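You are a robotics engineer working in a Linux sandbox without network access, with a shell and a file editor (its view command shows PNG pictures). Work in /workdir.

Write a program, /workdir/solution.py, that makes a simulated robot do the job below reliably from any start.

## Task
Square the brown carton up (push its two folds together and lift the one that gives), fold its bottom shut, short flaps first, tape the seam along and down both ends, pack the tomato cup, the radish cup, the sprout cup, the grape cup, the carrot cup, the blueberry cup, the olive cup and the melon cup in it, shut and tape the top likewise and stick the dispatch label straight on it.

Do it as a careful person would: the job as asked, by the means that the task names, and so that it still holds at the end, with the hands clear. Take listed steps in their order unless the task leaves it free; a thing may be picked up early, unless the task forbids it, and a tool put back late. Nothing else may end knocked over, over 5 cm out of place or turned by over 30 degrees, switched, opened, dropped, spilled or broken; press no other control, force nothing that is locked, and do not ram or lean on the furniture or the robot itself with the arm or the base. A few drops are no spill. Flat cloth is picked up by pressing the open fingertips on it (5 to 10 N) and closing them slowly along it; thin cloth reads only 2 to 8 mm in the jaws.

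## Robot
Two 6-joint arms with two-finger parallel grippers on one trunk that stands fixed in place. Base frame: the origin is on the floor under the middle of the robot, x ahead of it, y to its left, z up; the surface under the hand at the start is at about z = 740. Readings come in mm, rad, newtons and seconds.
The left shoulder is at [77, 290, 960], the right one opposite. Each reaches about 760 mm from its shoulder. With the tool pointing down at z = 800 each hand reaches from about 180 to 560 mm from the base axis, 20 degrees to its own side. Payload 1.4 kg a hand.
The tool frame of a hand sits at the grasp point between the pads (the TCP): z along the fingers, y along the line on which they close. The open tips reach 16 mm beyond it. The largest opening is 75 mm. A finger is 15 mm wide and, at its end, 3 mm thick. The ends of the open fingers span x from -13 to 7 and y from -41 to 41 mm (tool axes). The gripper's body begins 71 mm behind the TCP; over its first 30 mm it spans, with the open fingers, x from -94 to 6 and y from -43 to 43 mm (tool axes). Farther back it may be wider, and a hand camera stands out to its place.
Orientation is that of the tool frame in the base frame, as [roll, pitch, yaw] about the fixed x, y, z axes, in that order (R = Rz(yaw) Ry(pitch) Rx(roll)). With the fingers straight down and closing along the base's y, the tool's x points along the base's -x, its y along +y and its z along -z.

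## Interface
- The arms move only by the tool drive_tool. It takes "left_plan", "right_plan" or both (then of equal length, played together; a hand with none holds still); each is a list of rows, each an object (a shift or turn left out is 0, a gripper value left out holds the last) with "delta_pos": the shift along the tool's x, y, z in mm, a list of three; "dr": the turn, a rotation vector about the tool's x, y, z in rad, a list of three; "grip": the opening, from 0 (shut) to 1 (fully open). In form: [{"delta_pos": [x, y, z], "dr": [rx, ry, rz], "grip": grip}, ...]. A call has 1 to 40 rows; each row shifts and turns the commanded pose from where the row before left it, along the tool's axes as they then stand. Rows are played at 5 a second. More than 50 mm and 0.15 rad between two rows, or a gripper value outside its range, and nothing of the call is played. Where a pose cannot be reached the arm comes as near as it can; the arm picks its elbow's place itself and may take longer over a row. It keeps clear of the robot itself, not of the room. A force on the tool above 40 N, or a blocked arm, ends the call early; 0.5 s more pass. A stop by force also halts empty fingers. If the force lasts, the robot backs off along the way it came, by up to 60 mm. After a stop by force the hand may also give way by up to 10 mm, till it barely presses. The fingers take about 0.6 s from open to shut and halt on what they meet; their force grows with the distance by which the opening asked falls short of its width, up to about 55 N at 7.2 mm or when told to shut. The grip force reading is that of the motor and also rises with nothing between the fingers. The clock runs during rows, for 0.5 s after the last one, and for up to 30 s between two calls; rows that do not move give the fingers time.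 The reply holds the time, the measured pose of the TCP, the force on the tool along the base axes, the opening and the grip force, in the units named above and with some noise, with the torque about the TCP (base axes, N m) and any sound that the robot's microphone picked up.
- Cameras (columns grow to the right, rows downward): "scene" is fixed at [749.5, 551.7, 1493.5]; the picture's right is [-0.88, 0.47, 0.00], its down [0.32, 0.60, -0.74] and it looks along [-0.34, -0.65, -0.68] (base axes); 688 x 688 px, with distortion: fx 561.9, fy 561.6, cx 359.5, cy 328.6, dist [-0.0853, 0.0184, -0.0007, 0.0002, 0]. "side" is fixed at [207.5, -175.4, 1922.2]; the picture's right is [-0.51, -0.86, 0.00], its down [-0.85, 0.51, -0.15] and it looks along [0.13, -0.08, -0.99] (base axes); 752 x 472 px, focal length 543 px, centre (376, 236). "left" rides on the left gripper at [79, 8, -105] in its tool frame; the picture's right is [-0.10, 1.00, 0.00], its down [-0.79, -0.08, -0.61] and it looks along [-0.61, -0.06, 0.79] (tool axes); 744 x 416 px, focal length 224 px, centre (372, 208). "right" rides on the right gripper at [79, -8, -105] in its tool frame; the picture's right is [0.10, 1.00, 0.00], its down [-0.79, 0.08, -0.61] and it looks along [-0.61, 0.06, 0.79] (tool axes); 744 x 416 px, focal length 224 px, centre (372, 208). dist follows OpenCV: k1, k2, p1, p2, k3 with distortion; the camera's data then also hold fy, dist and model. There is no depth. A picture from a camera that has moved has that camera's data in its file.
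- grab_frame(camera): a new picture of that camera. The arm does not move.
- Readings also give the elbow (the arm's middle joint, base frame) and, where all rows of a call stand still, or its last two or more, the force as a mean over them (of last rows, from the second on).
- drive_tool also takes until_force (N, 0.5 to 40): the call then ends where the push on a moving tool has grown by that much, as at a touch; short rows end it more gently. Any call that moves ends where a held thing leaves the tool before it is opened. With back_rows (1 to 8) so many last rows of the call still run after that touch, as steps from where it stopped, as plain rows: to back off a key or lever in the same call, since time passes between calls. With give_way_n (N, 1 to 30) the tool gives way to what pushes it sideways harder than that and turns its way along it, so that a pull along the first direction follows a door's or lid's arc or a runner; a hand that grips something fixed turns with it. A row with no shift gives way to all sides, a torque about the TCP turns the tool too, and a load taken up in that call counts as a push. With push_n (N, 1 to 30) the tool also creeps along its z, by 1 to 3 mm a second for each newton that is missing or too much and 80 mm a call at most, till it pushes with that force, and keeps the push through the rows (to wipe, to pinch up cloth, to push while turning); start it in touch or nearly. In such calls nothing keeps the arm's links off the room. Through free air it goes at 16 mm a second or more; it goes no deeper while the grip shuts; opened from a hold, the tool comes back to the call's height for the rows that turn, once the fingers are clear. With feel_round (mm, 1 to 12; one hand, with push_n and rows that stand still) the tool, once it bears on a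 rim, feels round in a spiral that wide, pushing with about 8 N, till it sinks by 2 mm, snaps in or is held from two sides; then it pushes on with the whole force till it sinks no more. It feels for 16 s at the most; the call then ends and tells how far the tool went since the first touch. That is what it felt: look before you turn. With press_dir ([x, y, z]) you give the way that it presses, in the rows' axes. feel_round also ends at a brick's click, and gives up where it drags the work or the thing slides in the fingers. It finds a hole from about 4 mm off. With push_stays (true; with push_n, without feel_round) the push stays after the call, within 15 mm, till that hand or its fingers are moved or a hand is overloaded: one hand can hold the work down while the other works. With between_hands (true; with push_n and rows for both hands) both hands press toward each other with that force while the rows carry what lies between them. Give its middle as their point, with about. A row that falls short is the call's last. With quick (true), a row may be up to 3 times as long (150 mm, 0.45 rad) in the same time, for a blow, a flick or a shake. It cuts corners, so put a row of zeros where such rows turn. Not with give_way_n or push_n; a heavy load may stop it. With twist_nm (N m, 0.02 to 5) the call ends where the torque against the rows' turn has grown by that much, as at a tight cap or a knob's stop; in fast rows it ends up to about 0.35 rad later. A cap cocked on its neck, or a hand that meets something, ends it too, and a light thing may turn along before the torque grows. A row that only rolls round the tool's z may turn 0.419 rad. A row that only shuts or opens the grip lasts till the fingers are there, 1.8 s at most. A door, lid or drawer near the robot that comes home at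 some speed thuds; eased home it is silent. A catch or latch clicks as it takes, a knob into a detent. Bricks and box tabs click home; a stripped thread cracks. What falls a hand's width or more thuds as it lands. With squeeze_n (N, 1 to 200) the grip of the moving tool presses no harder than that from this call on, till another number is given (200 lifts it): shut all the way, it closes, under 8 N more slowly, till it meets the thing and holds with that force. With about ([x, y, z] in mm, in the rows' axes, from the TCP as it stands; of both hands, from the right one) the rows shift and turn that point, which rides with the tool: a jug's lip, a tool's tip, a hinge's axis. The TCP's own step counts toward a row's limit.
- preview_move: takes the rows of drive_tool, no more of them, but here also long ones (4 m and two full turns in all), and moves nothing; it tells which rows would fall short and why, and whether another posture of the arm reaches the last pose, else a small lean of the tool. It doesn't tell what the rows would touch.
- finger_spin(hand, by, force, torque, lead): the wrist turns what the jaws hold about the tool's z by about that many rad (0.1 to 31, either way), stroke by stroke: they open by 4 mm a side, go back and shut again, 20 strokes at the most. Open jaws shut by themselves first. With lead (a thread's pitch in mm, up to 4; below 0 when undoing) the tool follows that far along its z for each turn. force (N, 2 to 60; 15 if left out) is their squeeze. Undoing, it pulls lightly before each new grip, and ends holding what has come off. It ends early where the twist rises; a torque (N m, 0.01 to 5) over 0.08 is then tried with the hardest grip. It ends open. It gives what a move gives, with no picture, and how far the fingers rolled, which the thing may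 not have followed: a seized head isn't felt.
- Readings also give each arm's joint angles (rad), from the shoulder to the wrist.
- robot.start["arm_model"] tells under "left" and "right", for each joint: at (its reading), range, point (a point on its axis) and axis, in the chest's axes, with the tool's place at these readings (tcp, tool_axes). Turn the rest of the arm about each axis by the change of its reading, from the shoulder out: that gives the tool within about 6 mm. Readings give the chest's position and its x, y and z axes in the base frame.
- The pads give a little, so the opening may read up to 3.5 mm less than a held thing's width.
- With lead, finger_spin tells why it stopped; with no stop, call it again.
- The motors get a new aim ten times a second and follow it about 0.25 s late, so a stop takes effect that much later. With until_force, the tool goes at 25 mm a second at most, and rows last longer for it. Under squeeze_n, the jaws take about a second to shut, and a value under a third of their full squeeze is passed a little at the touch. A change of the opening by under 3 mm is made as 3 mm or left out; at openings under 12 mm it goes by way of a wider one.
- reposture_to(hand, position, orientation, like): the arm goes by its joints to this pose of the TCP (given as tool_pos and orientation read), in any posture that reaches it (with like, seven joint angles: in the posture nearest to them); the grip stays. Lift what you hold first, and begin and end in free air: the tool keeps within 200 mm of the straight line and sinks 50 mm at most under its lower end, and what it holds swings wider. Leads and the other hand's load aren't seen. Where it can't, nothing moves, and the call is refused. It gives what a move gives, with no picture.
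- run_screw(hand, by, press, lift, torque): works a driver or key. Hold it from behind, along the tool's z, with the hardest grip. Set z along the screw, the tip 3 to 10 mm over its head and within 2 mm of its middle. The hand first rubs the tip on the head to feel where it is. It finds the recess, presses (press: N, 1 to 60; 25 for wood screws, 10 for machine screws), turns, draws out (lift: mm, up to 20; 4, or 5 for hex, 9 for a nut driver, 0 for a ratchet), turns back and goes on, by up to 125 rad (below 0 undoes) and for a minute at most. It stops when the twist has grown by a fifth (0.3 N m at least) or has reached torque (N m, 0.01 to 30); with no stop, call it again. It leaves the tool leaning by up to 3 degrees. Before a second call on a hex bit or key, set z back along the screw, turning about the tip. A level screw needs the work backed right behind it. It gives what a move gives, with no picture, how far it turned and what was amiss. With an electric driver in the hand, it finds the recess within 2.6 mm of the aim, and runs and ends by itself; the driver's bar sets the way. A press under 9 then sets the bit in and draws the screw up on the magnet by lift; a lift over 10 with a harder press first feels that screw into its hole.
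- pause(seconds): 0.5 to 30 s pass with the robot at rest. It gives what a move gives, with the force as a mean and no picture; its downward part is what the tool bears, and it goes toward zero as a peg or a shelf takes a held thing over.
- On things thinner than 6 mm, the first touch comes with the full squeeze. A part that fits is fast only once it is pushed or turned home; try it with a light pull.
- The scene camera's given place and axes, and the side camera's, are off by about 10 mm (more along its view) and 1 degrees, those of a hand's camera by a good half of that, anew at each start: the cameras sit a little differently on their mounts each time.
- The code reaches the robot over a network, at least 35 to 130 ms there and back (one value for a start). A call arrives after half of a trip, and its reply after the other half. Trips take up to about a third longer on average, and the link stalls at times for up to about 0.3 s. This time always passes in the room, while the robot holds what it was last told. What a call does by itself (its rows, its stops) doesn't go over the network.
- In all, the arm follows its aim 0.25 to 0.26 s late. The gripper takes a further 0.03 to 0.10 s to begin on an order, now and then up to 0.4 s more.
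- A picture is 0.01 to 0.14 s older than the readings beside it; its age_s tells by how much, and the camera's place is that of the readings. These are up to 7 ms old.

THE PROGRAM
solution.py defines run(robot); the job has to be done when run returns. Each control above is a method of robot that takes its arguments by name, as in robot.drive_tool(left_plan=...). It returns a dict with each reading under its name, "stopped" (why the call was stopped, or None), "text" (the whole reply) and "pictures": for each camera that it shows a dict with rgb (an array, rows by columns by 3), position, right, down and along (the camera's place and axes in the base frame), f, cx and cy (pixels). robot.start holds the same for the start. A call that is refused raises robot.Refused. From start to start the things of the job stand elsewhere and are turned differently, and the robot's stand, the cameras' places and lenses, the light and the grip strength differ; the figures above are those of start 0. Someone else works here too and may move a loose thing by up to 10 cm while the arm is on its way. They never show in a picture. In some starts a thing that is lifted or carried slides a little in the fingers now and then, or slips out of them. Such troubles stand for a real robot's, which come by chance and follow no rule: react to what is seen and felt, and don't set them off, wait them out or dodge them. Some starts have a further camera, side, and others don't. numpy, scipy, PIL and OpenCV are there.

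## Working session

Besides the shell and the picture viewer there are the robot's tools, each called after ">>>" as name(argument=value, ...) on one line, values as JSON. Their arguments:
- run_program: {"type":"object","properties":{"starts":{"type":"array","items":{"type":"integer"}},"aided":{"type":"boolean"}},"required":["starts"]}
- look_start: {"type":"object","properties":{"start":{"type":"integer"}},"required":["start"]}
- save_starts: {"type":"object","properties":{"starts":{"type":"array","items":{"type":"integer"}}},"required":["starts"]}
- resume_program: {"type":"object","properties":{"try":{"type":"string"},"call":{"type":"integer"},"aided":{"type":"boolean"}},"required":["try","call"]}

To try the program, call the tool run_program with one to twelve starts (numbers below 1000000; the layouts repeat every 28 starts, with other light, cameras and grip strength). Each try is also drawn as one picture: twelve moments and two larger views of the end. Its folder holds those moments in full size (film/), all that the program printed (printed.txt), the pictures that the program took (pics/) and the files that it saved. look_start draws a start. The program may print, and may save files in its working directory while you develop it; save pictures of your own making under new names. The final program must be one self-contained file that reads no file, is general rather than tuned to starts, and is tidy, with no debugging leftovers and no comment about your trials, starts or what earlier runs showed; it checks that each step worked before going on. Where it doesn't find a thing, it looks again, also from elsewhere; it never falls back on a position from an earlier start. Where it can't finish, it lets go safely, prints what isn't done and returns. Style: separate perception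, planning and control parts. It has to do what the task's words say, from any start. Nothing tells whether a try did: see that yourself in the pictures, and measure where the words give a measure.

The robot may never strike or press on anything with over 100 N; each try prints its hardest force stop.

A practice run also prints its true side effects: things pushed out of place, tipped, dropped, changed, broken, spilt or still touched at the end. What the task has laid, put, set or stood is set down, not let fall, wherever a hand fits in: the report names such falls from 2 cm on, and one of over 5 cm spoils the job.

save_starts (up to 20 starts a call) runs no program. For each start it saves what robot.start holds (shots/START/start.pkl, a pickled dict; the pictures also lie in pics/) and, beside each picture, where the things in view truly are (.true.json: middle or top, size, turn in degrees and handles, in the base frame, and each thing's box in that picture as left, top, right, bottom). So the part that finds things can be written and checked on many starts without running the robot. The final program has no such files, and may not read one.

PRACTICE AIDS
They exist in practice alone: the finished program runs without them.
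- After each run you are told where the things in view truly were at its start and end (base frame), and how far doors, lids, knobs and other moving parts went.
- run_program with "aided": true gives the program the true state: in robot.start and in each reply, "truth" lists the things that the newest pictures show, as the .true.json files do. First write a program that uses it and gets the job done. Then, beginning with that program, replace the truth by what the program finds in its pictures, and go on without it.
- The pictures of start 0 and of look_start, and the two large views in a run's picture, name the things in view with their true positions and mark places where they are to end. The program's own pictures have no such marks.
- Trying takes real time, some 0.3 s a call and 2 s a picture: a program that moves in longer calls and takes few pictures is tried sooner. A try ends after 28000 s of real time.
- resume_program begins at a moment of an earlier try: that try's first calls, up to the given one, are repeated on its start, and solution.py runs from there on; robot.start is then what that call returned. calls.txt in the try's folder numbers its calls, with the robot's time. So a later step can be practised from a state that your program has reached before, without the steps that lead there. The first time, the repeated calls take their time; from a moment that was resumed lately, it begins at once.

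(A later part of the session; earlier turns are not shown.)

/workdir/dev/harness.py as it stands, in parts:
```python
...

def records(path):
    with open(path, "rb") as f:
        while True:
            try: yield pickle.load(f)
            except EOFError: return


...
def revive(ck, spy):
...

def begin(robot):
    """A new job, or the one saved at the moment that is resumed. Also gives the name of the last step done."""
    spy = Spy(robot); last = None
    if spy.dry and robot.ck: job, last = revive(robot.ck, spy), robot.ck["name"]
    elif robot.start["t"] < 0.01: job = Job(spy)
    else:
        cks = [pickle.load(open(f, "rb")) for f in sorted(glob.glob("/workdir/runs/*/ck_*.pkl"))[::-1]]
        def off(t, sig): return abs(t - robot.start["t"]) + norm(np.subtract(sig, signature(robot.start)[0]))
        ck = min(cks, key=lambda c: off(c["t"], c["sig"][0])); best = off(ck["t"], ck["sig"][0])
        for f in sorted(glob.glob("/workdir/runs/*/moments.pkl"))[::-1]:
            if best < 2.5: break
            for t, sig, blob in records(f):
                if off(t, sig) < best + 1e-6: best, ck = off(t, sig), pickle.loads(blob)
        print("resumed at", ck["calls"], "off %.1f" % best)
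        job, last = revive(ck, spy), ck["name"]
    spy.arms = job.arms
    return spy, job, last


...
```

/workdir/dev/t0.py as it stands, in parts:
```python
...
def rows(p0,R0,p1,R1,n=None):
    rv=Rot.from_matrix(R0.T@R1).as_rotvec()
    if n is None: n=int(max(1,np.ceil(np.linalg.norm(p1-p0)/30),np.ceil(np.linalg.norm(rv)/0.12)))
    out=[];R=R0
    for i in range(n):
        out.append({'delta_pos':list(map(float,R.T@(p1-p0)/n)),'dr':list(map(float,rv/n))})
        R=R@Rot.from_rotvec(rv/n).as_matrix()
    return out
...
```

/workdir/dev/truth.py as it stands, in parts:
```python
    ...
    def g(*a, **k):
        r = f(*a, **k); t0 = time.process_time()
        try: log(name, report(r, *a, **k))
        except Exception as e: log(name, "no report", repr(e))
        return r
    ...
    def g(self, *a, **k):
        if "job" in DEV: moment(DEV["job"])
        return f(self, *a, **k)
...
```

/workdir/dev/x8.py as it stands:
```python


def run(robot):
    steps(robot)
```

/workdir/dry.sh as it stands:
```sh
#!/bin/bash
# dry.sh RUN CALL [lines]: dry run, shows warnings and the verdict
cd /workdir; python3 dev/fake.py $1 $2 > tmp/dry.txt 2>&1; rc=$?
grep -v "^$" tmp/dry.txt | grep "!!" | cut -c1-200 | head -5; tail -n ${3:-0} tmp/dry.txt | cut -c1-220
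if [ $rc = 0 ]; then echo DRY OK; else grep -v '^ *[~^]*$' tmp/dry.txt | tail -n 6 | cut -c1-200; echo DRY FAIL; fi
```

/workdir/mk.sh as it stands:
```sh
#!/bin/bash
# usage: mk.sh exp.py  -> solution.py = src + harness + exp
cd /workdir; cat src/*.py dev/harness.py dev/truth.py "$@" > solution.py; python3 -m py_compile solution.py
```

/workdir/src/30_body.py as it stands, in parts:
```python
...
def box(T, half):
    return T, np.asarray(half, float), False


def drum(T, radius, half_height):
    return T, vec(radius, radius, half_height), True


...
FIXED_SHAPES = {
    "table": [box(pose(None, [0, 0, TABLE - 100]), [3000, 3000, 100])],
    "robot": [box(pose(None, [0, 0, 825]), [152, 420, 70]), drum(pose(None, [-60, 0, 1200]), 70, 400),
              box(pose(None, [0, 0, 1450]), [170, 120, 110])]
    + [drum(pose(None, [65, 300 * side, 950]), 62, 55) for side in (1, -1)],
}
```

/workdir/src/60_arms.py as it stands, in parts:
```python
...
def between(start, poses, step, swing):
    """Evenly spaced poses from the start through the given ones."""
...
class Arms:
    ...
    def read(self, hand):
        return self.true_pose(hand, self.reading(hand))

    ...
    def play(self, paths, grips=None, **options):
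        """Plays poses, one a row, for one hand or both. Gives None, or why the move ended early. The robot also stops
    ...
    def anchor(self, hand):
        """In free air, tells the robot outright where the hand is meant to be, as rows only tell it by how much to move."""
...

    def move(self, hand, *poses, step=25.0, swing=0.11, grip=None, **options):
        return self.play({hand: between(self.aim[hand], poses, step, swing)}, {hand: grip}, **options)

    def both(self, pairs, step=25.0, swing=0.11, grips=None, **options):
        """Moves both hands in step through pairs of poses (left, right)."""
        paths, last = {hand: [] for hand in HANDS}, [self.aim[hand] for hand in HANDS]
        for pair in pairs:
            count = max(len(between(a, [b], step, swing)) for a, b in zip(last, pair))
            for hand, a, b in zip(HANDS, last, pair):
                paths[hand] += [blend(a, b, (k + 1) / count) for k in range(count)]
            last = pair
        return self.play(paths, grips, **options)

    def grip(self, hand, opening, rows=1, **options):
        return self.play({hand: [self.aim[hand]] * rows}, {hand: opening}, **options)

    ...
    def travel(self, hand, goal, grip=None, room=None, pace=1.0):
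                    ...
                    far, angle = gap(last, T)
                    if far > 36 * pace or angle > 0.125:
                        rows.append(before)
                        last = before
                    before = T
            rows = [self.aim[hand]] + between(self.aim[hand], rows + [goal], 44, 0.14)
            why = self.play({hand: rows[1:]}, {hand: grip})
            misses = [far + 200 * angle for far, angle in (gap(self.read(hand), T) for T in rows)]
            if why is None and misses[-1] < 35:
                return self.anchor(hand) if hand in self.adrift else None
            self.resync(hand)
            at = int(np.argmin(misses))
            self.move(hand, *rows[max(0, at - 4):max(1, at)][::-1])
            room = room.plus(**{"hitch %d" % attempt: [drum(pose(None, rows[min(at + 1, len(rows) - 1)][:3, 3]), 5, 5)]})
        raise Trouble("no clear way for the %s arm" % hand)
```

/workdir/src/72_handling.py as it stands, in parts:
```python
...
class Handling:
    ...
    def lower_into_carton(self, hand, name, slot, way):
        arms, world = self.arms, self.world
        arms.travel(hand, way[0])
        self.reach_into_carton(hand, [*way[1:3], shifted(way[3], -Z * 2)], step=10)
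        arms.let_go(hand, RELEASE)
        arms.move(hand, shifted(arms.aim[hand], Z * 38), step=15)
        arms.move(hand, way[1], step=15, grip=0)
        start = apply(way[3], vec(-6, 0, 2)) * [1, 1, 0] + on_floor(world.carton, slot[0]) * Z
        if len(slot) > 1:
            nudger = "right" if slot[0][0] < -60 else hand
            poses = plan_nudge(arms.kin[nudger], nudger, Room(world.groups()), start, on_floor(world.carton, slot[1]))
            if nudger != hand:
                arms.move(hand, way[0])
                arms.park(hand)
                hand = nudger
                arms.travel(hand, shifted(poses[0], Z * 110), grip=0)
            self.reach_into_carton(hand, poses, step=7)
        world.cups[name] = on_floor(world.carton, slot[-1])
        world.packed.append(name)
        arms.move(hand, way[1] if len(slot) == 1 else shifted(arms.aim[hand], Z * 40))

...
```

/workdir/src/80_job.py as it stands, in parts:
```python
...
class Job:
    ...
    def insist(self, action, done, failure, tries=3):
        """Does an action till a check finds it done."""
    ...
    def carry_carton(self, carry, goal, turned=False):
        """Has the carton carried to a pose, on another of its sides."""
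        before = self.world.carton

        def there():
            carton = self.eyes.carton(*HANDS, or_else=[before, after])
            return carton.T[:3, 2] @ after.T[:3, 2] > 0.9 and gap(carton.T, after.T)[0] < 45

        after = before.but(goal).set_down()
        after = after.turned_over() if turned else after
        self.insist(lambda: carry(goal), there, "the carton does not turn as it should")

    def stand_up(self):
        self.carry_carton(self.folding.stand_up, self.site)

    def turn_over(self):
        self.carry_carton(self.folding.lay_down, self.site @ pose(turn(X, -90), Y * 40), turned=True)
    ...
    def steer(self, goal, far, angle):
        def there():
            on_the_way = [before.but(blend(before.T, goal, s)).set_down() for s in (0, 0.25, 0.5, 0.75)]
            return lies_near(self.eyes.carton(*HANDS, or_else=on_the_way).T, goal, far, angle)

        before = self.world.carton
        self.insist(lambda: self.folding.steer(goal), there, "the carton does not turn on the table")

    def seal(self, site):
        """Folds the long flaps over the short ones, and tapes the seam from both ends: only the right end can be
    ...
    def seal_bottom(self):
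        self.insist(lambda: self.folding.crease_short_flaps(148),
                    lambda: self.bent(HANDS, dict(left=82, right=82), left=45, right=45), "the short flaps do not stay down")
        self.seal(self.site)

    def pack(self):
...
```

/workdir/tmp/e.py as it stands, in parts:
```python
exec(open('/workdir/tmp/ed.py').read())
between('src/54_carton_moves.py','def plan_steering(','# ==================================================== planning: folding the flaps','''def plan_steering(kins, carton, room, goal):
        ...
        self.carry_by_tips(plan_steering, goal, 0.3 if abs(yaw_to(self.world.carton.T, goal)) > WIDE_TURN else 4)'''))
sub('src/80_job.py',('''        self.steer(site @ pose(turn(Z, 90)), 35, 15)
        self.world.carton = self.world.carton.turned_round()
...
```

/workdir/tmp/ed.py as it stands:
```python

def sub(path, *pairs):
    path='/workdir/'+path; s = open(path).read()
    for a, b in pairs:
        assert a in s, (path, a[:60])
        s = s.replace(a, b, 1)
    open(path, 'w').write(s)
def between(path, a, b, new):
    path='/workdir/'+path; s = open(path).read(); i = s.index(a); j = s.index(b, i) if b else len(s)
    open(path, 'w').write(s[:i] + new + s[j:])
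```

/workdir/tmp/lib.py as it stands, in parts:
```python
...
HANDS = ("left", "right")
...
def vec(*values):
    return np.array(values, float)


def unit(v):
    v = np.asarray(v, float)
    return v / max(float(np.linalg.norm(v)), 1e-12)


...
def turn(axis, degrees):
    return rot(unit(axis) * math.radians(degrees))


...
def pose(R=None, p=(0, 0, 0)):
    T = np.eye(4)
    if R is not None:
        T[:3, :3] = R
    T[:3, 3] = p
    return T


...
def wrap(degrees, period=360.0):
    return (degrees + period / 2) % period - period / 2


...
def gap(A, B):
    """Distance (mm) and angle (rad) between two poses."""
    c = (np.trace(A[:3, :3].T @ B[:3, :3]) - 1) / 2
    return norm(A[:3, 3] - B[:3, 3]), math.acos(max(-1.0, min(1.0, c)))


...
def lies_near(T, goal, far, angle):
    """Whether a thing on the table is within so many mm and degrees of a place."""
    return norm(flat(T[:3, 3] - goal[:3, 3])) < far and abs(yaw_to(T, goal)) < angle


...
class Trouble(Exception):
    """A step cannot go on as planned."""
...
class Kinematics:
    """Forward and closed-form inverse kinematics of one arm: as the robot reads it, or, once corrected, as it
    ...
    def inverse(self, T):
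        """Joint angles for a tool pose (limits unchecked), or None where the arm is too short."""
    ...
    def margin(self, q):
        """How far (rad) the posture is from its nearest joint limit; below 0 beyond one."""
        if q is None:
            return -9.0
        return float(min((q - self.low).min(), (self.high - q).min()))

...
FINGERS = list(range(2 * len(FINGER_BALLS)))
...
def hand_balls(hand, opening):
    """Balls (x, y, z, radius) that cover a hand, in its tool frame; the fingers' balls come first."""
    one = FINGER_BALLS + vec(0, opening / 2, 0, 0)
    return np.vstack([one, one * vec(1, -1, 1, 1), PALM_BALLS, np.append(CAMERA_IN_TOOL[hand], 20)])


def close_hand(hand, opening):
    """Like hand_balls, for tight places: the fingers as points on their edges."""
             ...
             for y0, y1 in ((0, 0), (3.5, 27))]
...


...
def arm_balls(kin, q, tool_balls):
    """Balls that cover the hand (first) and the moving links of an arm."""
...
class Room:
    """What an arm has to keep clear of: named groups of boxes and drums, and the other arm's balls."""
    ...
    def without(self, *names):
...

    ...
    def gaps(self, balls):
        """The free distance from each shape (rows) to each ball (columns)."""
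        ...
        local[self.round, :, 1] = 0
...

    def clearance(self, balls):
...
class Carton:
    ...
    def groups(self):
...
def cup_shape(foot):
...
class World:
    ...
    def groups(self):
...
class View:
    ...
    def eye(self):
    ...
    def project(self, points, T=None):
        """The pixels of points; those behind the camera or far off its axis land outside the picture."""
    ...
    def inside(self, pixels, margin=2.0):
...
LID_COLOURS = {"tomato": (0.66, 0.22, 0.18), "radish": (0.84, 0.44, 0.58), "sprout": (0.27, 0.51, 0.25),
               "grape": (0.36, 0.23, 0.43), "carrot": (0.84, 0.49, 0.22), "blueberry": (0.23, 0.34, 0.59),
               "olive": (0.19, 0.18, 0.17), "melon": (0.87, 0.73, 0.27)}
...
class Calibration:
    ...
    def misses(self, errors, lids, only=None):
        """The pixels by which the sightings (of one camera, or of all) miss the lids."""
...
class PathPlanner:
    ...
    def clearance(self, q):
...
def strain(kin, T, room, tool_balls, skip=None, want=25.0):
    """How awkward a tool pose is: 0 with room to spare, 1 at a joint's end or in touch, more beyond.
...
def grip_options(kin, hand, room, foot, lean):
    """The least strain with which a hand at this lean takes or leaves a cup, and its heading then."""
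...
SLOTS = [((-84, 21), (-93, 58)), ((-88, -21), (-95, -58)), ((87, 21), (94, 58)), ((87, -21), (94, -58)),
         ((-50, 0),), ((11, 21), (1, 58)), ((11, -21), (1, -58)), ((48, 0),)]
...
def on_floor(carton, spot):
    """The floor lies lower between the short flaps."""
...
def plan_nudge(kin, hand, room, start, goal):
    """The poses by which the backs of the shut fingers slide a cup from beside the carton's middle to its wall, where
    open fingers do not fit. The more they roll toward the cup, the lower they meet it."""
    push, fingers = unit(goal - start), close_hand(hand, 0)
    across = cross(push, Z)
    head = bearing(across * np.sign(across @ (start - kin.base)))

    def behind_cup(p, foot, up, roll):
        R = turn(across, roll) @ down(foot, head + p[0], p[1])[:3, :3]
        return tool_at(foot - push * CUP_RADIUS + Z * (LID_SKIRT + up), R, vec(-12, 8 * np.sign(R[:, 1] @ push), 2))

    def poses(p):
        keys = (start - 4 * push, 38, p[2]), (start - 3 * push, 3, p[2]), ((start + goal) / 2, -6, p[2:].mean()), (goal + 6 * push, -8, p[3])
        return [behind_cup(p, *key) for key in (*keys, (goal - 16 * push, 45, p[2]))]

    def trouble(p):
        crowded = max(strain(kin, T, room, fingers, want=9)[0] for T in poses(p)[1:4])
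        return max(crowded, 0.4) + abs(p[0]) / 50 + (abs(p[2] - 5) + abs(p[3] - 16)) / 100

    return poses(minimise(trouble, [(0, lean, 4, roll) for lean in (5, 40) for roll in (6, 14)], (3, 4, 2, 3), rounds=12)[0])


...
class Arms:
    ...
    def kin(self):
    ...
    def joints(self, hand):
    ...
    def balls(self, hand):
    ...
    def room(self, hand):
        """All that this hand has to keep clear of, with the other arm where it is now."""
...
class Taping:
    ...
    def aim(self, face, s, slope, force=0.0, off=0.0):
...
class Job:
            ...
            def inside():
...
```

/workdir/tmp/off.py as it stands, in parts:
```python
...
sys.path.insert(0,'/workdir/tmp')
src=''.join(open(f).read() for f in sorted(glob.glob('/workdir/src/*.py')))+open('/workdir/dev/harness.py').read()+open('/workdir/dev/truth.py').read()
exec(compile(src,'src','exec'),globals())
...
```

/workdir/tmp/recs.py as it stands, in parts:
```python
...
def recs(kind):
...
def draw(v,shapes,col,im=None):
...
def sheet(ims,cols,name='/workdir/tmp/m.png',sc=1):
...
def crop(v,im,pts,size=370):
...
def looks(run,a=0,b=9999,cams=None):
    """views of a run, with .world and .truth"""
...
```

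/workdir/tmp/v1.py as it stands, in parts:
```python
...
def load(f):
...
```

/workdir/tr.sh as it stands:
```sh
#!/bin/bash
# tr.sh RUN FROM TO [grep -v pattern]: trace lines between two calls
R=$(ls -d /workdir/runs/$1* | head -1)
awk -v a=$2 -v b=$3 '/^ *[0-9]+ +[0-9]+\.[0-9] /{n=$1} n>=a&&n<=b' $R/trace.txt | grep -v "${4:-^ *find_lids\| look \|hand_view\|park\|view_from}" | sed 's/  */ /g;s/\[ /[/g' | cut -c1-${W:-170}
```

```bash
cd /workdir && grep -H "leant on\|passed its limit" runs/*/trace.txt | sed 's/  */ /g' | cut -c6-60,100-230 | tail -8; python3 - <<'E'
exec(open('/workdir/tmp/ed.py').read())
sub('src/80_job.py',('''        self.carry_carton(self.folding.stand_up, self.site)

''','''        self.carry_carton(self.folding.stand_up, self.site @ pose(turn(Z, -5)))

'''),('''        before = self.world.carton
        self.insist(lambda: self.folding.steer(goal), there, "the carton does not turn on the table")''','''        before = self.world.carton
        if not lies_near(before.T, goal, far, angle):
            self.insist(lambda: self.folding.steer(goal), there, "the carton does not turn on the table")'''),
('''        self.seal(self.site)
''','''        self.steer(self.site, 22, 7)
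        self.seal(self.site)
'''))
sub('src/60_arms.py',('''            if why is None and misses[-1] < 35:
                return self.anchor(hand) if hand in self.adrift else None''','''            if why is None and misses[-1] < 35:
                astray = hand in self.adrift or gap(self.read(hand), goal)[0] > 9
                return self.anchor(hand) if astray else None'''),
('''    def move(self, hand, *poses, step=25.0, swing=0.11, grip=None, **options):
        return self.play({hand: between(self.aim[hand], poses, step, swing)}, {hand: grip}, **options)
''','''    def follow(self, paths, grips, **options):
        """Like play, for moves that have to go through. A hand may fall short, but not run into something."""
        why = self.play(paths, grips, **options)
        if why and why != "out of reach":
            raise Trouble(why.split(";")[0])

    def move(self, hand, *poses, step=25.0, swing=0.11, grip=None, **options):
        self.follow({hand: between(self.aim[hand], poses, step, swing)}, {hand: grip}, **options)
'''),('''        return self.play(paths, grips, **options)

    def grip(self, hand, opening, rows=1, **options):
        return self.play(''','''        self.follow(paths, grips, **options)

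    def grip(self, hand, opening, rows=1, **options):
        self.play('''),
('''            self.move(hand, *rows[max(0, at - 4):max(1, at)][::-1])''','''            self.play({hand: between(self.aim[hand], rows[max(0, at - 4):max(1, at)][::-1], 25, 0.11)})'''))
E
grep -n "until_force\|= arms.move\|= arms.both\|if arms.move\|if not arms.move\|\.move(.*_n=" src/*.py | cut -c1-160; cat src/78_labelling.py
```

```text
085_start11/trace.txt:537 1015.8 reach_into_car:1669 L[0.0 the left forearm leant on something, up to 9 N
086_start11/trace.txt:643 1185.8 press_long_fla:1898 L[] o30.1 stopped in row 4 (left hand): the force on the tool passed its limit at 40 N (th
087_start11/trace.txt:647 1180.9 press_long_fla:1934 L[34.4 stopped in row 3 (left hand): the force on the tool passed its limit at 40 N (th
087_start11/trace.txt:651 1190.0 hold_long_flap:1926 L[ o34.4 stopped in row 21 (left hand): the force on the tool passed its limit at 41 N (t
093_start6/trace.txt:133 243.4 lean_on:1844 R[ 366 -115.9 stopped in row 3 (right hand): the force on the tool passed its limit at 48 N (t
101_start24/trace.txt:553 1095.4 reach_into_car:2228 L[0.0 the left forearm leant on something, up to 6 N
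102_start29/trace.txt:191 363.0 lean_on:2359 R[414 -52 opped in row 4 (right hand): the force on the tool passed its limit at 41 N (t
110_start94/trace.txt:608 1229.7 reach_into_car:2272 L[o0.0 the left forearm leant on something, up to 5 N


# ====================================================== control: labelling

class Labelling:
    """Peels the label off its feeder, lays it on the carton and rubs it down."""

    def __init__(self, arms, eyes):
        self.arms, self.eyes, self.world = arms, eyes, arms.world

    def take(self, L, slant, pitch):
        arms, grip = self.arms, label_grip(L, slant, pitch, 3.5)
        ready = shifted(grip, -L[:3, 1] * 35)
        arms.travel("right", ready, grip=34)
        arms.settle("right", ready)
        arms.move("right", shifted(arms.aim["right"], L[:3, 1] * 35), step=10)
        arms.grip("right", 0, 3, squeeze_n=200)
        arms.move("right", *[label_grip(L, slant, pitch, angle) for angle in (10, 20, 30, 40)],
                  shifted(label_grip(L, slant, pitch, 40), Z * 55), step=6)

    def lay(self, spot, slant, pitch):
        """The free end touches first. The left hand holds it down while the right one lets go."""
        arms, kin = self.arms, self.arms.kin["left"]
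        above, low = label_grip(spot, slant, pitch, pitch + 13), label_grip(spot, slant, pitch, 5)
        arms.load["right"] = Load("label", 0, np.array([[-5, -10, 65, 42.0]]))
        arms.travel("right", shifted(above, Z * 50), pace=0.7)
        arms.load["right"] = NO_LOAD
        arms.move("right", shifted(above, Z * 8), step=8)
        arms.settle("right", shifted(above, Z * 8), vec(-5, 0, 8))
        bias = arms.aim["right"][:3, 3] - shifted(above, Z * 8)[:3, 3]
        arms.move("right", *[shifted(label_grip(spot, slant, pitch, angle), 0.5 * bias) for angle in np.linspace(pitch + 13, 5, 6)], step=5)
        first = wiping(spot, 0, 35)
        arms.travel("left", first.off(40), grip=first.opening)
        arms.move("left", first.T, *[wiping(spot, 0, y).pressing(kin, 6) for y in (35, 48, 0)], step=8)
        arms.move("right", shifted(low, Z * 4), grip=9)
        arms.move("right", *[shifted(low, Z * up - spot[:3, 1] * back) for back, up in ((12, 4), (35, 9), (40, 45))], step=6)

    def rub_down(self, spot):
        arms, kin = self.arms, self.arms.kin["left"]
        strokes = [(x, y * way) for x, way in zip((0, 14, 27, -14, -27), itertools.cycle((1, -1))) for y in (48, -48)]
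        arms.move("left", *[wiping(spot, x, y).pressing(kin, 7) for x, y in [(0, -48)] + strokes], step=12)
        arms.move("left", wiping(spot, *strokes[-1]).off(60))
```

```bash
cd /workdir && W=150 ./tr.sh 110 604 610; cat src/*.py > tmp/lib.py; cat > tmp/mom.py <<'E'
import sys,pickle,re,glob; sys.path.insert(0,'/workdir/tmp')
from lib import *
np.set_printoptions(precision=2,suppress=True,linewidth=200)
src=open('/workdir/dev/harness.py').read()
exec(src[src.index('def records'):src.index('def begin')])
class _S:
    truth={}; start={}
def at(run,call):
    f=glob.glob('/workdir/runs/%s*/moments.pkl'%run)[0]
    for t,sig,blob in records(f):
        ck=pickle.loads(blob)
        if ck['calls']>=call: return revive(ck,_S()),ck
E
cat > tmp/t2.py <<'E'
exec(open('/workdir/tmp/mom.py').read())
for c in (607,608):
    job,ck=at('110',c); arms=job.arms; room=Room(job.world.groups()); b=arms.balls('left'); g=room.gaps(b)
    print(c,arms.joints('left'),arms.state['text'][-80:].replace('\n',' '))
    for j in range(22,len(b)):
        if g[:,j].min()<25: print('  ',j,b[j].round(),room.names[g[:,j].argmin()],round(g[:,j].min()))
E
python3 tmp/t2.py
```

```text
604 1220.4 lower_into_car:2280 L[379 -32 881] e[-2 -1 -3] a0 F[-4 7 -3] o43.0 
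605 1223.0 reach_into_car:2269 L[419 -36 836] e[-1 -1 -2] a1 F[4 -5 1] o0.0 
606 1223.8 reach_into_car:2270 L[421 -36 839] e[-1 -3 -1] a1 F[-7 6 0] o0.0 
607 1224.5 reach_into_car:2270 L[421 -35 838] e[-1 -2 -2] a1 F[1 -4 1] o0.0 
608 1229.7 reach_into_car:2272 L[394 -27 843] e[-2 -1 -4] a0 F[7 -5 0] o0.0 the left forearm leant on something, up to 5 N
609 1230.6 lower_into_car:2293 L[394 -28 883] e[-2 -2 -4] a0 F[-1 1 -3] o0.0 
607 [ 0.75  1.08  0.74  1.27  1.34 -1.04] 0.3, 0.0, 959.9] chest axes: [[1.0, 0.0, 0.0], [0.0, 1.0, 0.0], [0.0, 0.0, 1.0]]
   22 [455. -33. 920.  20.] far flap 6
   24 [443. -94. 936.  20.] far flap 21
   26 [442. -60. 936.  28.] far flap 13
   32 [446.  42. 923.   9.] far flap 24
   33 [458.  62. 919.  20.] far flap 0
608 [ 0.77  0.93  1.01  1.16  1.33 -1.02] 0.3, 0.0, 959.9] chest axes: [[1.0, 0.0, 0.0], [0.0, 1.0, 0.0], [0.0, 0.0, 1.0]]
   33 [433.  69. 924.  20.] left flap 5
```

```bash
cd /workdir && python3 - <<'E'
exec(open('/workdir/tmp/ed.py').read())
sub('src/52_grips.py',('''        crowded = max(strain(kin, T, room, fingers, want=9)[0] for T in poses(p)[1:4])
        return max(crowded, 0.4)''','''        way = poses(p)
        crowded = [strain(kin, T, room, fingers, want=9)[0] for T in way[1:4]] + [strain(kin, T, room, palm, want=20)[0] for T in way]
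        return max(*crowded, 0.4)'''),("push, fingers = unit(goal - start), close_hand(hand, 0)","push, fingers, palm = unit(goal - start), close_hand(hand, 0), hand_balls(hand, 0)[len(FINGERS):]"))
E
cat > tmp/t2.py <<'E'
exec(open('/workdir/tmp/mom.py').read())
import lib
job,ck=at('110',604); arms=job.arms; w=job.world; room=Room(w.groups()).without(*LID_COLOURS)
old=lib.minimise
def mm(*a,**k):
    r=old(*a,**k); print('   ',np.round(r[0]),round(r[1],2),end=''); return r
lib.minimise=mm
for k,slot in enumerate(SLOTS):
  if len(slot)>1:
    for hand in (['right'] if slot[0][0]<-60 else HANDS):
        P=plan_nudge(arms.kin[hand],hand,room,on_floor(w.carton,slot[0]),on_floor(w.carton,slot[1]))
        def cl(T,b):
            q=arms.kin[hand].inverse(T); return -99 if q is None else room.clearance(arm_balls(arms.kin[hand],q,b))
        print(' slot',k,hand,'palm',[round(cl(T,hand_balls(hand,0)[22:])) for T in P],'fingers',[round(cl(T,close_hand(hand,0))) for T in P[1:4]],'margin %.2f'%min(arms.kin[hand].margin(arms.kin[hand].inverse(T)) for T in P))
E
python3 tmp/t2.py; cat src/*.py > tmp/lib.py; echo; python3 tmp/t2.py
```

```text
    [-1. 38.  4. 16.] 0.44 slot 0 right palm [20, 15, 22, 5, 20] fingers [14, 11, 5] margin 0.93
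    [-0. 47.  5. 16.] 0.4 slot 1 right palm [18, 14, 21, 14, 23] fingers [14, 21, 14] margin 0.82
    [-0. 41.  5. 16.] 0.4 slot 2 left palm [18, 14, 26, 7, 23] fingers [14, 13, 7] margin 0.99
    [ 0.  2. -3. 18.] 1.22 slot 2 right palm [11, -1, -1, -1, 13] fingers [-1, -1, -1] margin 0.46
    [-0. 47.  5. 16.] 0.4 slot 3 left palm [18, 14, 27, 14, 23] fingers [14, 22, 14] margin 0.97
    [-1.  2.  1. 15.] 1.45 slot 3 right palm [11, -3, -1, -3, 11] fingers [-3, -1, -3] margin 0.44
    [ 0. 12.  5. 16.] 0.4 slot 5 left palm [10, 12, 14, 9, 10] fingers [12, 14, 9] margin 0.62
    [-0. -5. -1. 16.] 0.46 slot 5 right palm [4, 6, 8, 11, 28] fingers [6, 8, 11] margin 0.36
    [-0.  8.  3. 15.] 0.43 slot 6 left palm [4, 6, 6, 5, 18] fingers [6, 6, 5] margin 0.18
    [ 0. 40.  4. 12.] 2.01 slot 6 right palm [-9, -8, -8, -9, -4] fingers [-8, -8, -9] margin 0.88

    [-4. 38.  5. 17.] 0.49 slot 0 right palm [18, 13, 22, 12, 24] fingers [13, 11, 7] margin 0.96
    [-0. 47.  5. 16.] 0.4 slot 1 right palm [18, 14, 21, 14, 23] fingers [14, 21, 14] margin 0.82
    [ 1. 38.  5. 16.] 0.42 slot 2 left palm [18, 13, 20, 12, 25] fingers [9, 8, 6] margin 0.94
    [ 0.  2. -3. 18.] 1.22 slot 2 right palm [11, -1, -1, -1, 13] fingers [-1, -1, -1] margin 0.46
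    [-0. 47.  5. 16.] 0.4 slot 3 left palm [18, 14, 27, 14, 23] fingers [14, 22, 14] margin 0.97
    [-1.  2.  1. 15.] 1.45 slot 3 right palm [11, -3, -1, -3, 11] fingers [-3, -1, -3] margin 0.44
    [-0.  7.  5. 16.] 0.4 slot 5 left palm [12, 14, 22, 17, 21] fingers [14, 22, 17] margin 0.45
    [-0. -6. -6. 16.] 0.59 slot 5 right palm [11, 11, 11, 12, 21] fingers [11, 11, 12] margin 0.19
    [-0.  6. -0. 13.] 0.49 slot 6 left palm [12, 12, 15, 12, 16] fingers [12, 15, 12] margin 0.22
    [ 0. 40.  4. 12.] 2.01 slot 6 right palm [-9, -8, -8, -9, -4] fingers [-8, -8, -9] margin 0.88
```

```bash
cd /workdir && sed -i 's/nudger = "right" if slot\[0\]\[0\] < -60 else hand/nudger = "right" if slot[0][0] < -60 else "left"/' src/72_handling.py && ./mk.sh dev/x8.py && ./dry.sh start 2 3
```

```text
Trouble: there is no way to move the grape cup
FAILED in pack call 437 the grape cup is not in the carton
t=789
[survey 2] [ready_gun 19] [square_up 109] [stand_up 123] [seal_bottom 287] [turn_over 314] Trouble: there is no way to move the grape cup
Trouble: there is no way to move the grape cup
Trouble: there is no way to move the grape cup
FAILED in pack call 437 the grape cup is not in the carton
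t=789
DRY FAIL
```

```bash
cd /workdir && cat tmp/dryall.txt | cut -c1-150 | head -30; tail -22 tmp/dry/2/trace.txt | head -8 | cut -c1-150; python3 - <<'E'
import pickle,numpy as np
w=pickle.load(open('/workdir/tmp/worlds.pkl','rb'))
print(type(w), list(w)[:3] if isinstance(w,dict) else len(w))
E
```

```text
5: 0   t=1150
10: 0   t=1149
26: 0  9 ?? come_beside_folds:2325 right [ 222. -285. 846.] j2 0.54 robot/b33 -0 arm 361; 3 Trouble: the flat carton does not slide; FAILED in square_
2: 0   t=1149
7: 0   t=1158
9: 0   t=1135
12: 0   t=1194
18: 0   t=1094
22: 0   t=1109
27: 0   t=1176
21: 0   t=1122
0: 0   t=1175
427 774.7 look left fbf=0 lbf=0 lw=2 bbf=0 bw=178 ([335.0, -28.0, 742.0], -81.0, 0)
428 774.7 look scene fbf=0 lbf=0 lw=2 bbf=0 bw=178 ([335.0, -28.0, 742.0], -81.0, 0)
429 774.7 look side fbf=0 lbf=0 lw=2 bbf=0 bw=178 ([335.0, -28.0, 742.0], -81.0, 0)
430 781.6 hand_view:2058   L[179 370 990] e[0 0 0] a0 F[0 0 0] o15.0 
431 781.6 look left fbf=0 lbf=0 lw=2 bbf=0 bw=178 ([335.0, -28.0, 742.0], -81.0, 0)
432 782.3 hand_view:2058   L[180 370 990] e[0 0 0] a0 F[0 0 0] o15.0 
433 782.3 look left fbf=0 lbf=0 lw=2 bbf=0 bw=178 ([335.0, -28.0, 742.0], -81.0, 0)
434 789.2 hand_view:2058   L[ 353  -77 1029] e[0 0 0] a0 F[0 0 0] o15.0 
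<class 'list'> 28
```

```bash
cd /workdir && grep -v " look \|park" tmp/dry/2/trace.txt | awk '/^ *[0-9]+ /{n=$1} n>=388&&n<=420' | sed 's/  */ /g' | cut -c1-100 | head -30; python3 - <<'E'
import sys; sys.path.insert(0,'/workdir/tmp')
import pickle,numpy as np,json,glob
for s in (2,):
    t=json.load(open(glob.glob('/workdir/shots/%d/pics/*scene*.true.json'%s)[0]))
    t=t if isinstance(t,list) else t['things']
    print([(x['name'][:8],x['centre'][:2]) for x in t if x['name'].endswith('cup')])
E
```

```text
389 714.9 take_cup:2233 L[369 323 864] e[0 0 0] a0 F[0 0 0] o75.0 
390 715.8 follow:1953 L[369 323 832] e[0 0 0] a0 F[0 0 0] o75.0 
392 716.9 follow:1953 L[369 323 794] e[0 0 0] a0 F[0 0 0] o75.0 
393 717.8 take_cup:2241 L[369 323 794] e[0 0 0] a0 F[0 0 0] o51.0 
394 719.1 follow:1953 L[370 323 875] e[2 0 1] a0 F[0 0 0] o51.0 
395 723.2 lower_into_car:2284 L[407 -78 989] e[ 1 -1 2] a1 F[0 0 0] o51.0 
396 725.3 follow:1953 L[ 420 -100 883] e[ 1 -1 1] a0 F[0 0 0] o51.0 
397 726.0 follow:1953 L[ 419 -100 882] e[ 1 -1 1] a0 F[0 0 0] o51.0 
398 728.3 follow:1953 L[ 421 -107 800] e[ 1 -1 1] a0 F[0 0 0] o51.0 
399 729.0 follow:1953 L[ 421 -106 799] e[0 0 0] a0 F[0 0 0] o51.0 
400 729.9 let_go:1976 L[ 421 -106 799] e[0 0 0] a0 F[0 0 0] o61.0 
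401 731.0 follow:1953 L[ 421 -106 837] e[0 0 0] a0 F[0 0 0] o61.0 
402 732.3 follow:1953 L[ 420 -100 882] e[0 0 0] a0 F[0 0 0] o0.0 
403 733.6 follow:1953 L[385 -95 835] e[0 0 0] a0 F[0 0 0] o0.0 
404 738.7 follow:1953 L[ 413 -100 842] e[0 0 0] a0 F[0 0 0] o0.0 
405 739.6 follow:1953 L[ 413 -100 882] e[0 0 0] a0 F[0 0 0] o0.0 
406 742.5 hand_view:2058 L[ 353 -77 1029] e[0 0 0] a0 F[0 0 0] o0.0 
410 749.4 hand_view:2058 L[179 370 990] e[0 0 0] a0 F[0 0 0] o0.0 
412 750.1 hand_view:2058 L[180 370 990] e[0 0 0] a0 F[0 0 0] o0.0 
414 750.8 follow:1953 L[180 370 990] e[0 0 0] a0 F[0 0 0] o0.0 
415 751.7 let_go:1976 L[180 370 990] e[0 0 0] a0 F[0 0 0] o15.0 
416 752.4 follow:1953 R[ 130 -561 985] e[0 0 0] a0 F[0 0 0] o0.0 
417 753.3 let_go:1976 R[ 130 -561 985] e[0 0 0] a0 F[0 0 0] o15.0 
418 760.2 hand_view:2058 L[ 353 -77 1029] e[0 0 0] a0 F[0 0 0] o15.0 
[('tomato c', [340.0, 334.0]), ('radish c', [353.0, -586.0]), ('sprout c', [217.0, 186.0]), ('grape cu', [202.0, 384.0]), ('carrot c', [437.0, 227.0]), ('blueberr', [577.0, 217.0]), ('olive cu', [496.0, 331.0]), ('melon cu', [512.0, 57.0])]
```

```bash
cd /workdir && cat > tmp/t2.py <<'E'
import sys; exec(open('/workdir/tmp/recs.py').read())
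vs=looks('110'); 
v=[v for v in vs if v.camera=='scene'][-1]
im=draw(v,[box(pose(None,[0,0,830]),[125,420,70])],1) if 1 else None
a=crop(v,im,np.array([[0,450,740],[200,450,740],[0,-100,1050],[200,-100,740],[0,450,1050]]),640)
sheet([a],1)
E
python3 tmp/t2.py; grep -h "robot's body" runs/071_start5/trace.txt | cut -c1-140
```

```text
 78 167.6 run:1179         L[233 230 909] e[-47  32 -54] a157 F[-2  1 -3] o75.0 left hand out of reach, approached as far as the arm can: ro
 79 168.4 run:1179         L[233 230 909] e[-47  32 -54] a157 F[-2  1 -2] o75.0 left hand out of reach, approached as far as the arm can: ro
```

View /workdir/tmp/m.png

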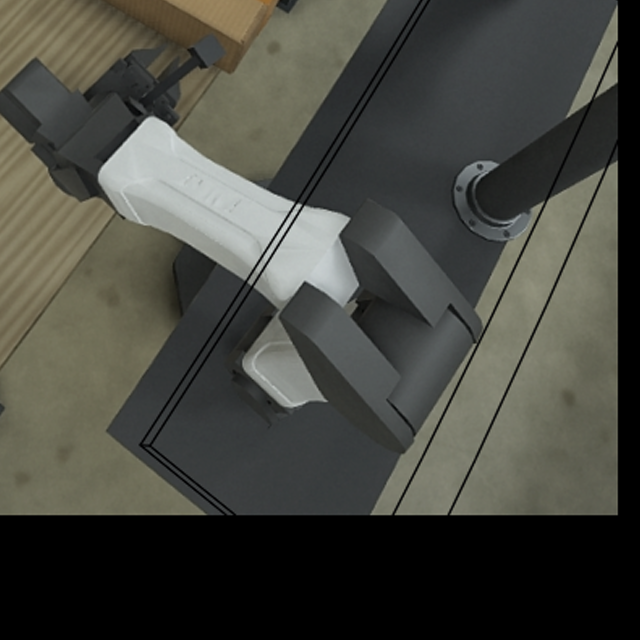

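```bash
cd /workdir && cat > tmp/t2.py <<'E'
import sys; exec(open('/workdir/tmp/recs.py').read())
vs=looks('110'); 
B=[box(pose(None,[20,0,880]),[130,440,20])]
pts=np.array([[0,470,800],[200,470,800],[0,250,950],[200,250,800],[100,470,950]])
pts2=pts*[1,-1,1]
ims=[]
def ok(v,p): return v.inside(v.project(np.array([p,p+vec(0,-40*np.sign(p[1]),0),p-vec(40,0,0)],float))).all()
S=[v for v in vs if v.camera=='scene'][-1]; D=[v for v in vs if v.camera=='side'][-1]
ims+= [crop(v,draw(v,B,1),pts,400) for v in (S,D)]
H=[v for v in vs if v.camera in HANDS and ok(v,vec(150,-100,880))]
H.sort(key=lambda v:v.eye[2]); print(len(H),[v.eye.round() for v in H[:3]])
for v in H[:2]: ims.append(crop(v,draw(v,B,1),np.array([[150,-200,900],[150,0,760],[150,100,900]]),400))
sheet(ims,2)
E
python3 tmp/t2.py
```

```text
21 [array([ 345., -391., 1018.]), array([ 273., -293., 1098.]), array([ 263., -285., 1099.])]
```

View /workdir/tmp/m.png

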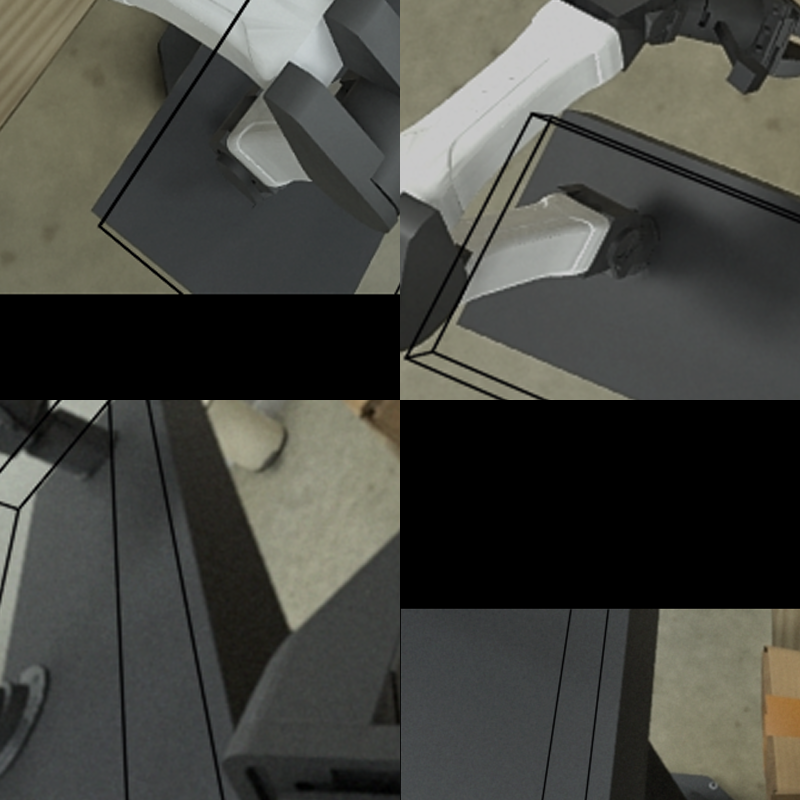

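```bash
cd /workdir && sed -i 's/^B=.*/B=[box(pose(None,[35,0,830]),[125,430,30])]/' tmp/t2.py && python3 tmp/t2.py
```

```text
21 [array([ 345., -391., 1018.]), array([ 273., -293., 1098.]), array([ 263., -285., 1099.])]
```

View /workdir/tmp/m.png

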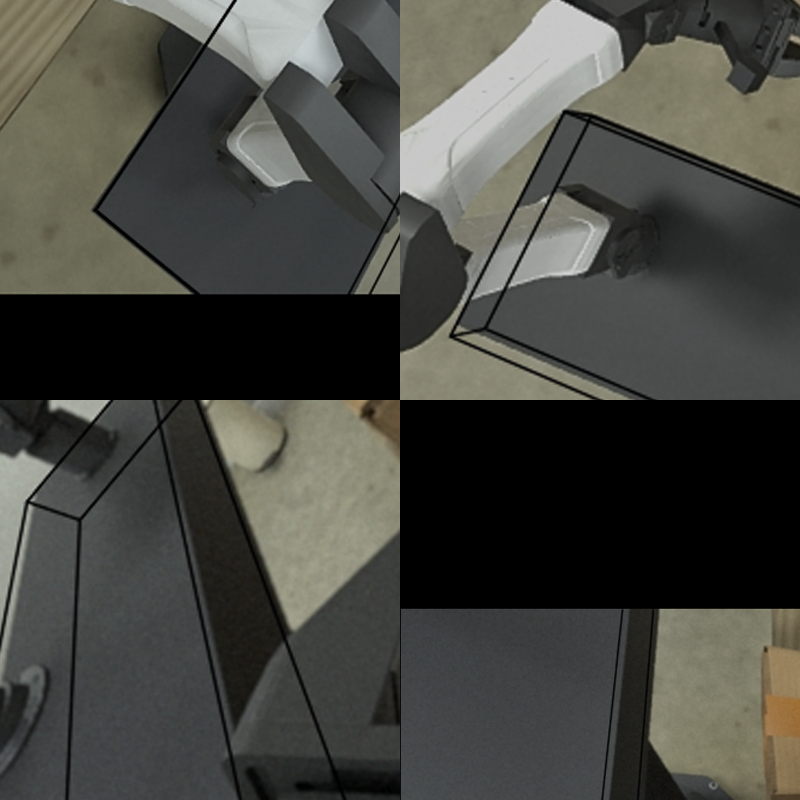

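```bash
cd /workdir && python3 - <<'E'
exec(open('/workdir/tmp/ed.py').read())
sub('src/30_body.py',("box(pose(None, [0, 0, 825]), [152, 420, 70])","box(pose(None, [35, 0, 830]), [128, 433, 34])"),("drum(pose(None, [65, 300 * side, 950]), 62, 55)","drum(pose(None, [65, 300 * side, 932]), 62, 73)"))
E
cat src/*.py > tmp/lib.py; cat > tmp/t3.py <<'E'
import sys,time,pickle,json,glob; sys.path.insert(0,'/workdir/tmp')
from lib import *
st=pickle.load(open('/workdir/shots/0/start.pkl','rb'))
kins={h:Kinematics(st,h) for h in HANDS}
for s in range(28):
    ts={}
    for f in glob.glob('/workdir/shots/%d/pics/*.true.json'%s):
        t=json.load(open(f)); t=t if isinstance(t,list) else t['things']
        ts.update({x['name']:vec(*x['centre']) for x in t})
    cups={n:p-Z*30 for n,p in ts.items() if n.endswith(' cup')}
    for n,p in cups.items():
        if p[0]<275 and abs(p[1])<480:
            h='left' if p[1]>0 else 'right'
            room=Room({**FIXED_SHAPES,**{m:[cup_shape(q)] for m,q in cups.items() if m!=n}})
            print(s,n[:6],p[:2],' '.join('%d:%.2f/%d'%(l,*(lambda v:(v[0],wrap(v[1])))(grip_options(kins[h],h,room,p,l))) for l in (-30,-15,0,15,30,42)))
E
python3 tmp/t3.py
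```

```text
Traceback (most recent call last):
  File "/workdir/tmp/t3.py", line 9, in <module>
    ts.update({x['name']:vec(*x['centre']) for x in t})
                              ~^^^^^^^^^^
KeyError: 'centre'
```

```bash
cd /workdir && sed -i "s/for x in t})/for x in t if 'centre' in x})/" tmp/t3.py && python3 tmp/t3.py
```

```text
2 sprout [217. 186.] -30:0.04/9 -15:0.00/-35 0:0.02/-20 15:1.43/-35 30:1.41/-125 42:1.28/-110
2 grape  [202. 384.] -30:0.07/-14 -15:0.01/15 0:0.03/0 15:1.46/0 30:2.15/120 42:2.21/105
5 tomato [211. 199.] -30:0.16/-33 -15:0.01/-18 0:0.03/-3 15:1.46/-3 30:1.56/-123 42:1.69/-108
5 grape  [232. 356.] -30:0.04/63 -15:0.00/18 0:0.02/3 15:1.04/-56 30:0.99/108 42:1.14/93
8 sprout [264. 454.] -30:0.06/-22 -15:0.00/37 0:0.00/37 15:0.03/67 30:0.03/67 42:0.06/-22
13 tomato [226. 351.] -30:0.04/-27 -15:0.00/17 0:0.03/-12 15:1.39/-57 30:1.24/107 42:1.34/92
15 tomato [210. 257.] -30:0.03/14 -15:0.03/14 0:0.74/29 15:1.49/29 30:2.08/-105 42:2.23/-90
16 tomato [234. 191.] -30:0.19/-62 -15:0.00/-32 0:0.00/-32 15:0.94/-92 30:0.81/-122 42:0.54/-107
16 bluebe [226. 279.] -30:0.04/37 -15:0.04/37 0:0.22/37 15:1.46/-37 30:1.33/-97 42:1.66/-82
17 grape  [248. 221.] -30:0.05/-67 -15:0.00/-22 0:0.00/-22 15:0.23/-82 30:0.12/-97 42:0.31/-97
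23 grape  [220. 172.] -30:0.66/-53 -15:0.04/6 0:0.02/-23 15:1.43/-38 30:1.32/-128 42:1.04/-113
25 grape  [260. 422.] -30:0.06/91 -15:0.04/76 0:0.04/76 15:0.04/76 30:0.06/-28 42:0.06/91
26 grape  [256. 277.] -30:0.06/-66 -15:0.00/-6 0:0.00/-6 15:0.06/-66 30:0.07/-81 42:0.36/-81
```

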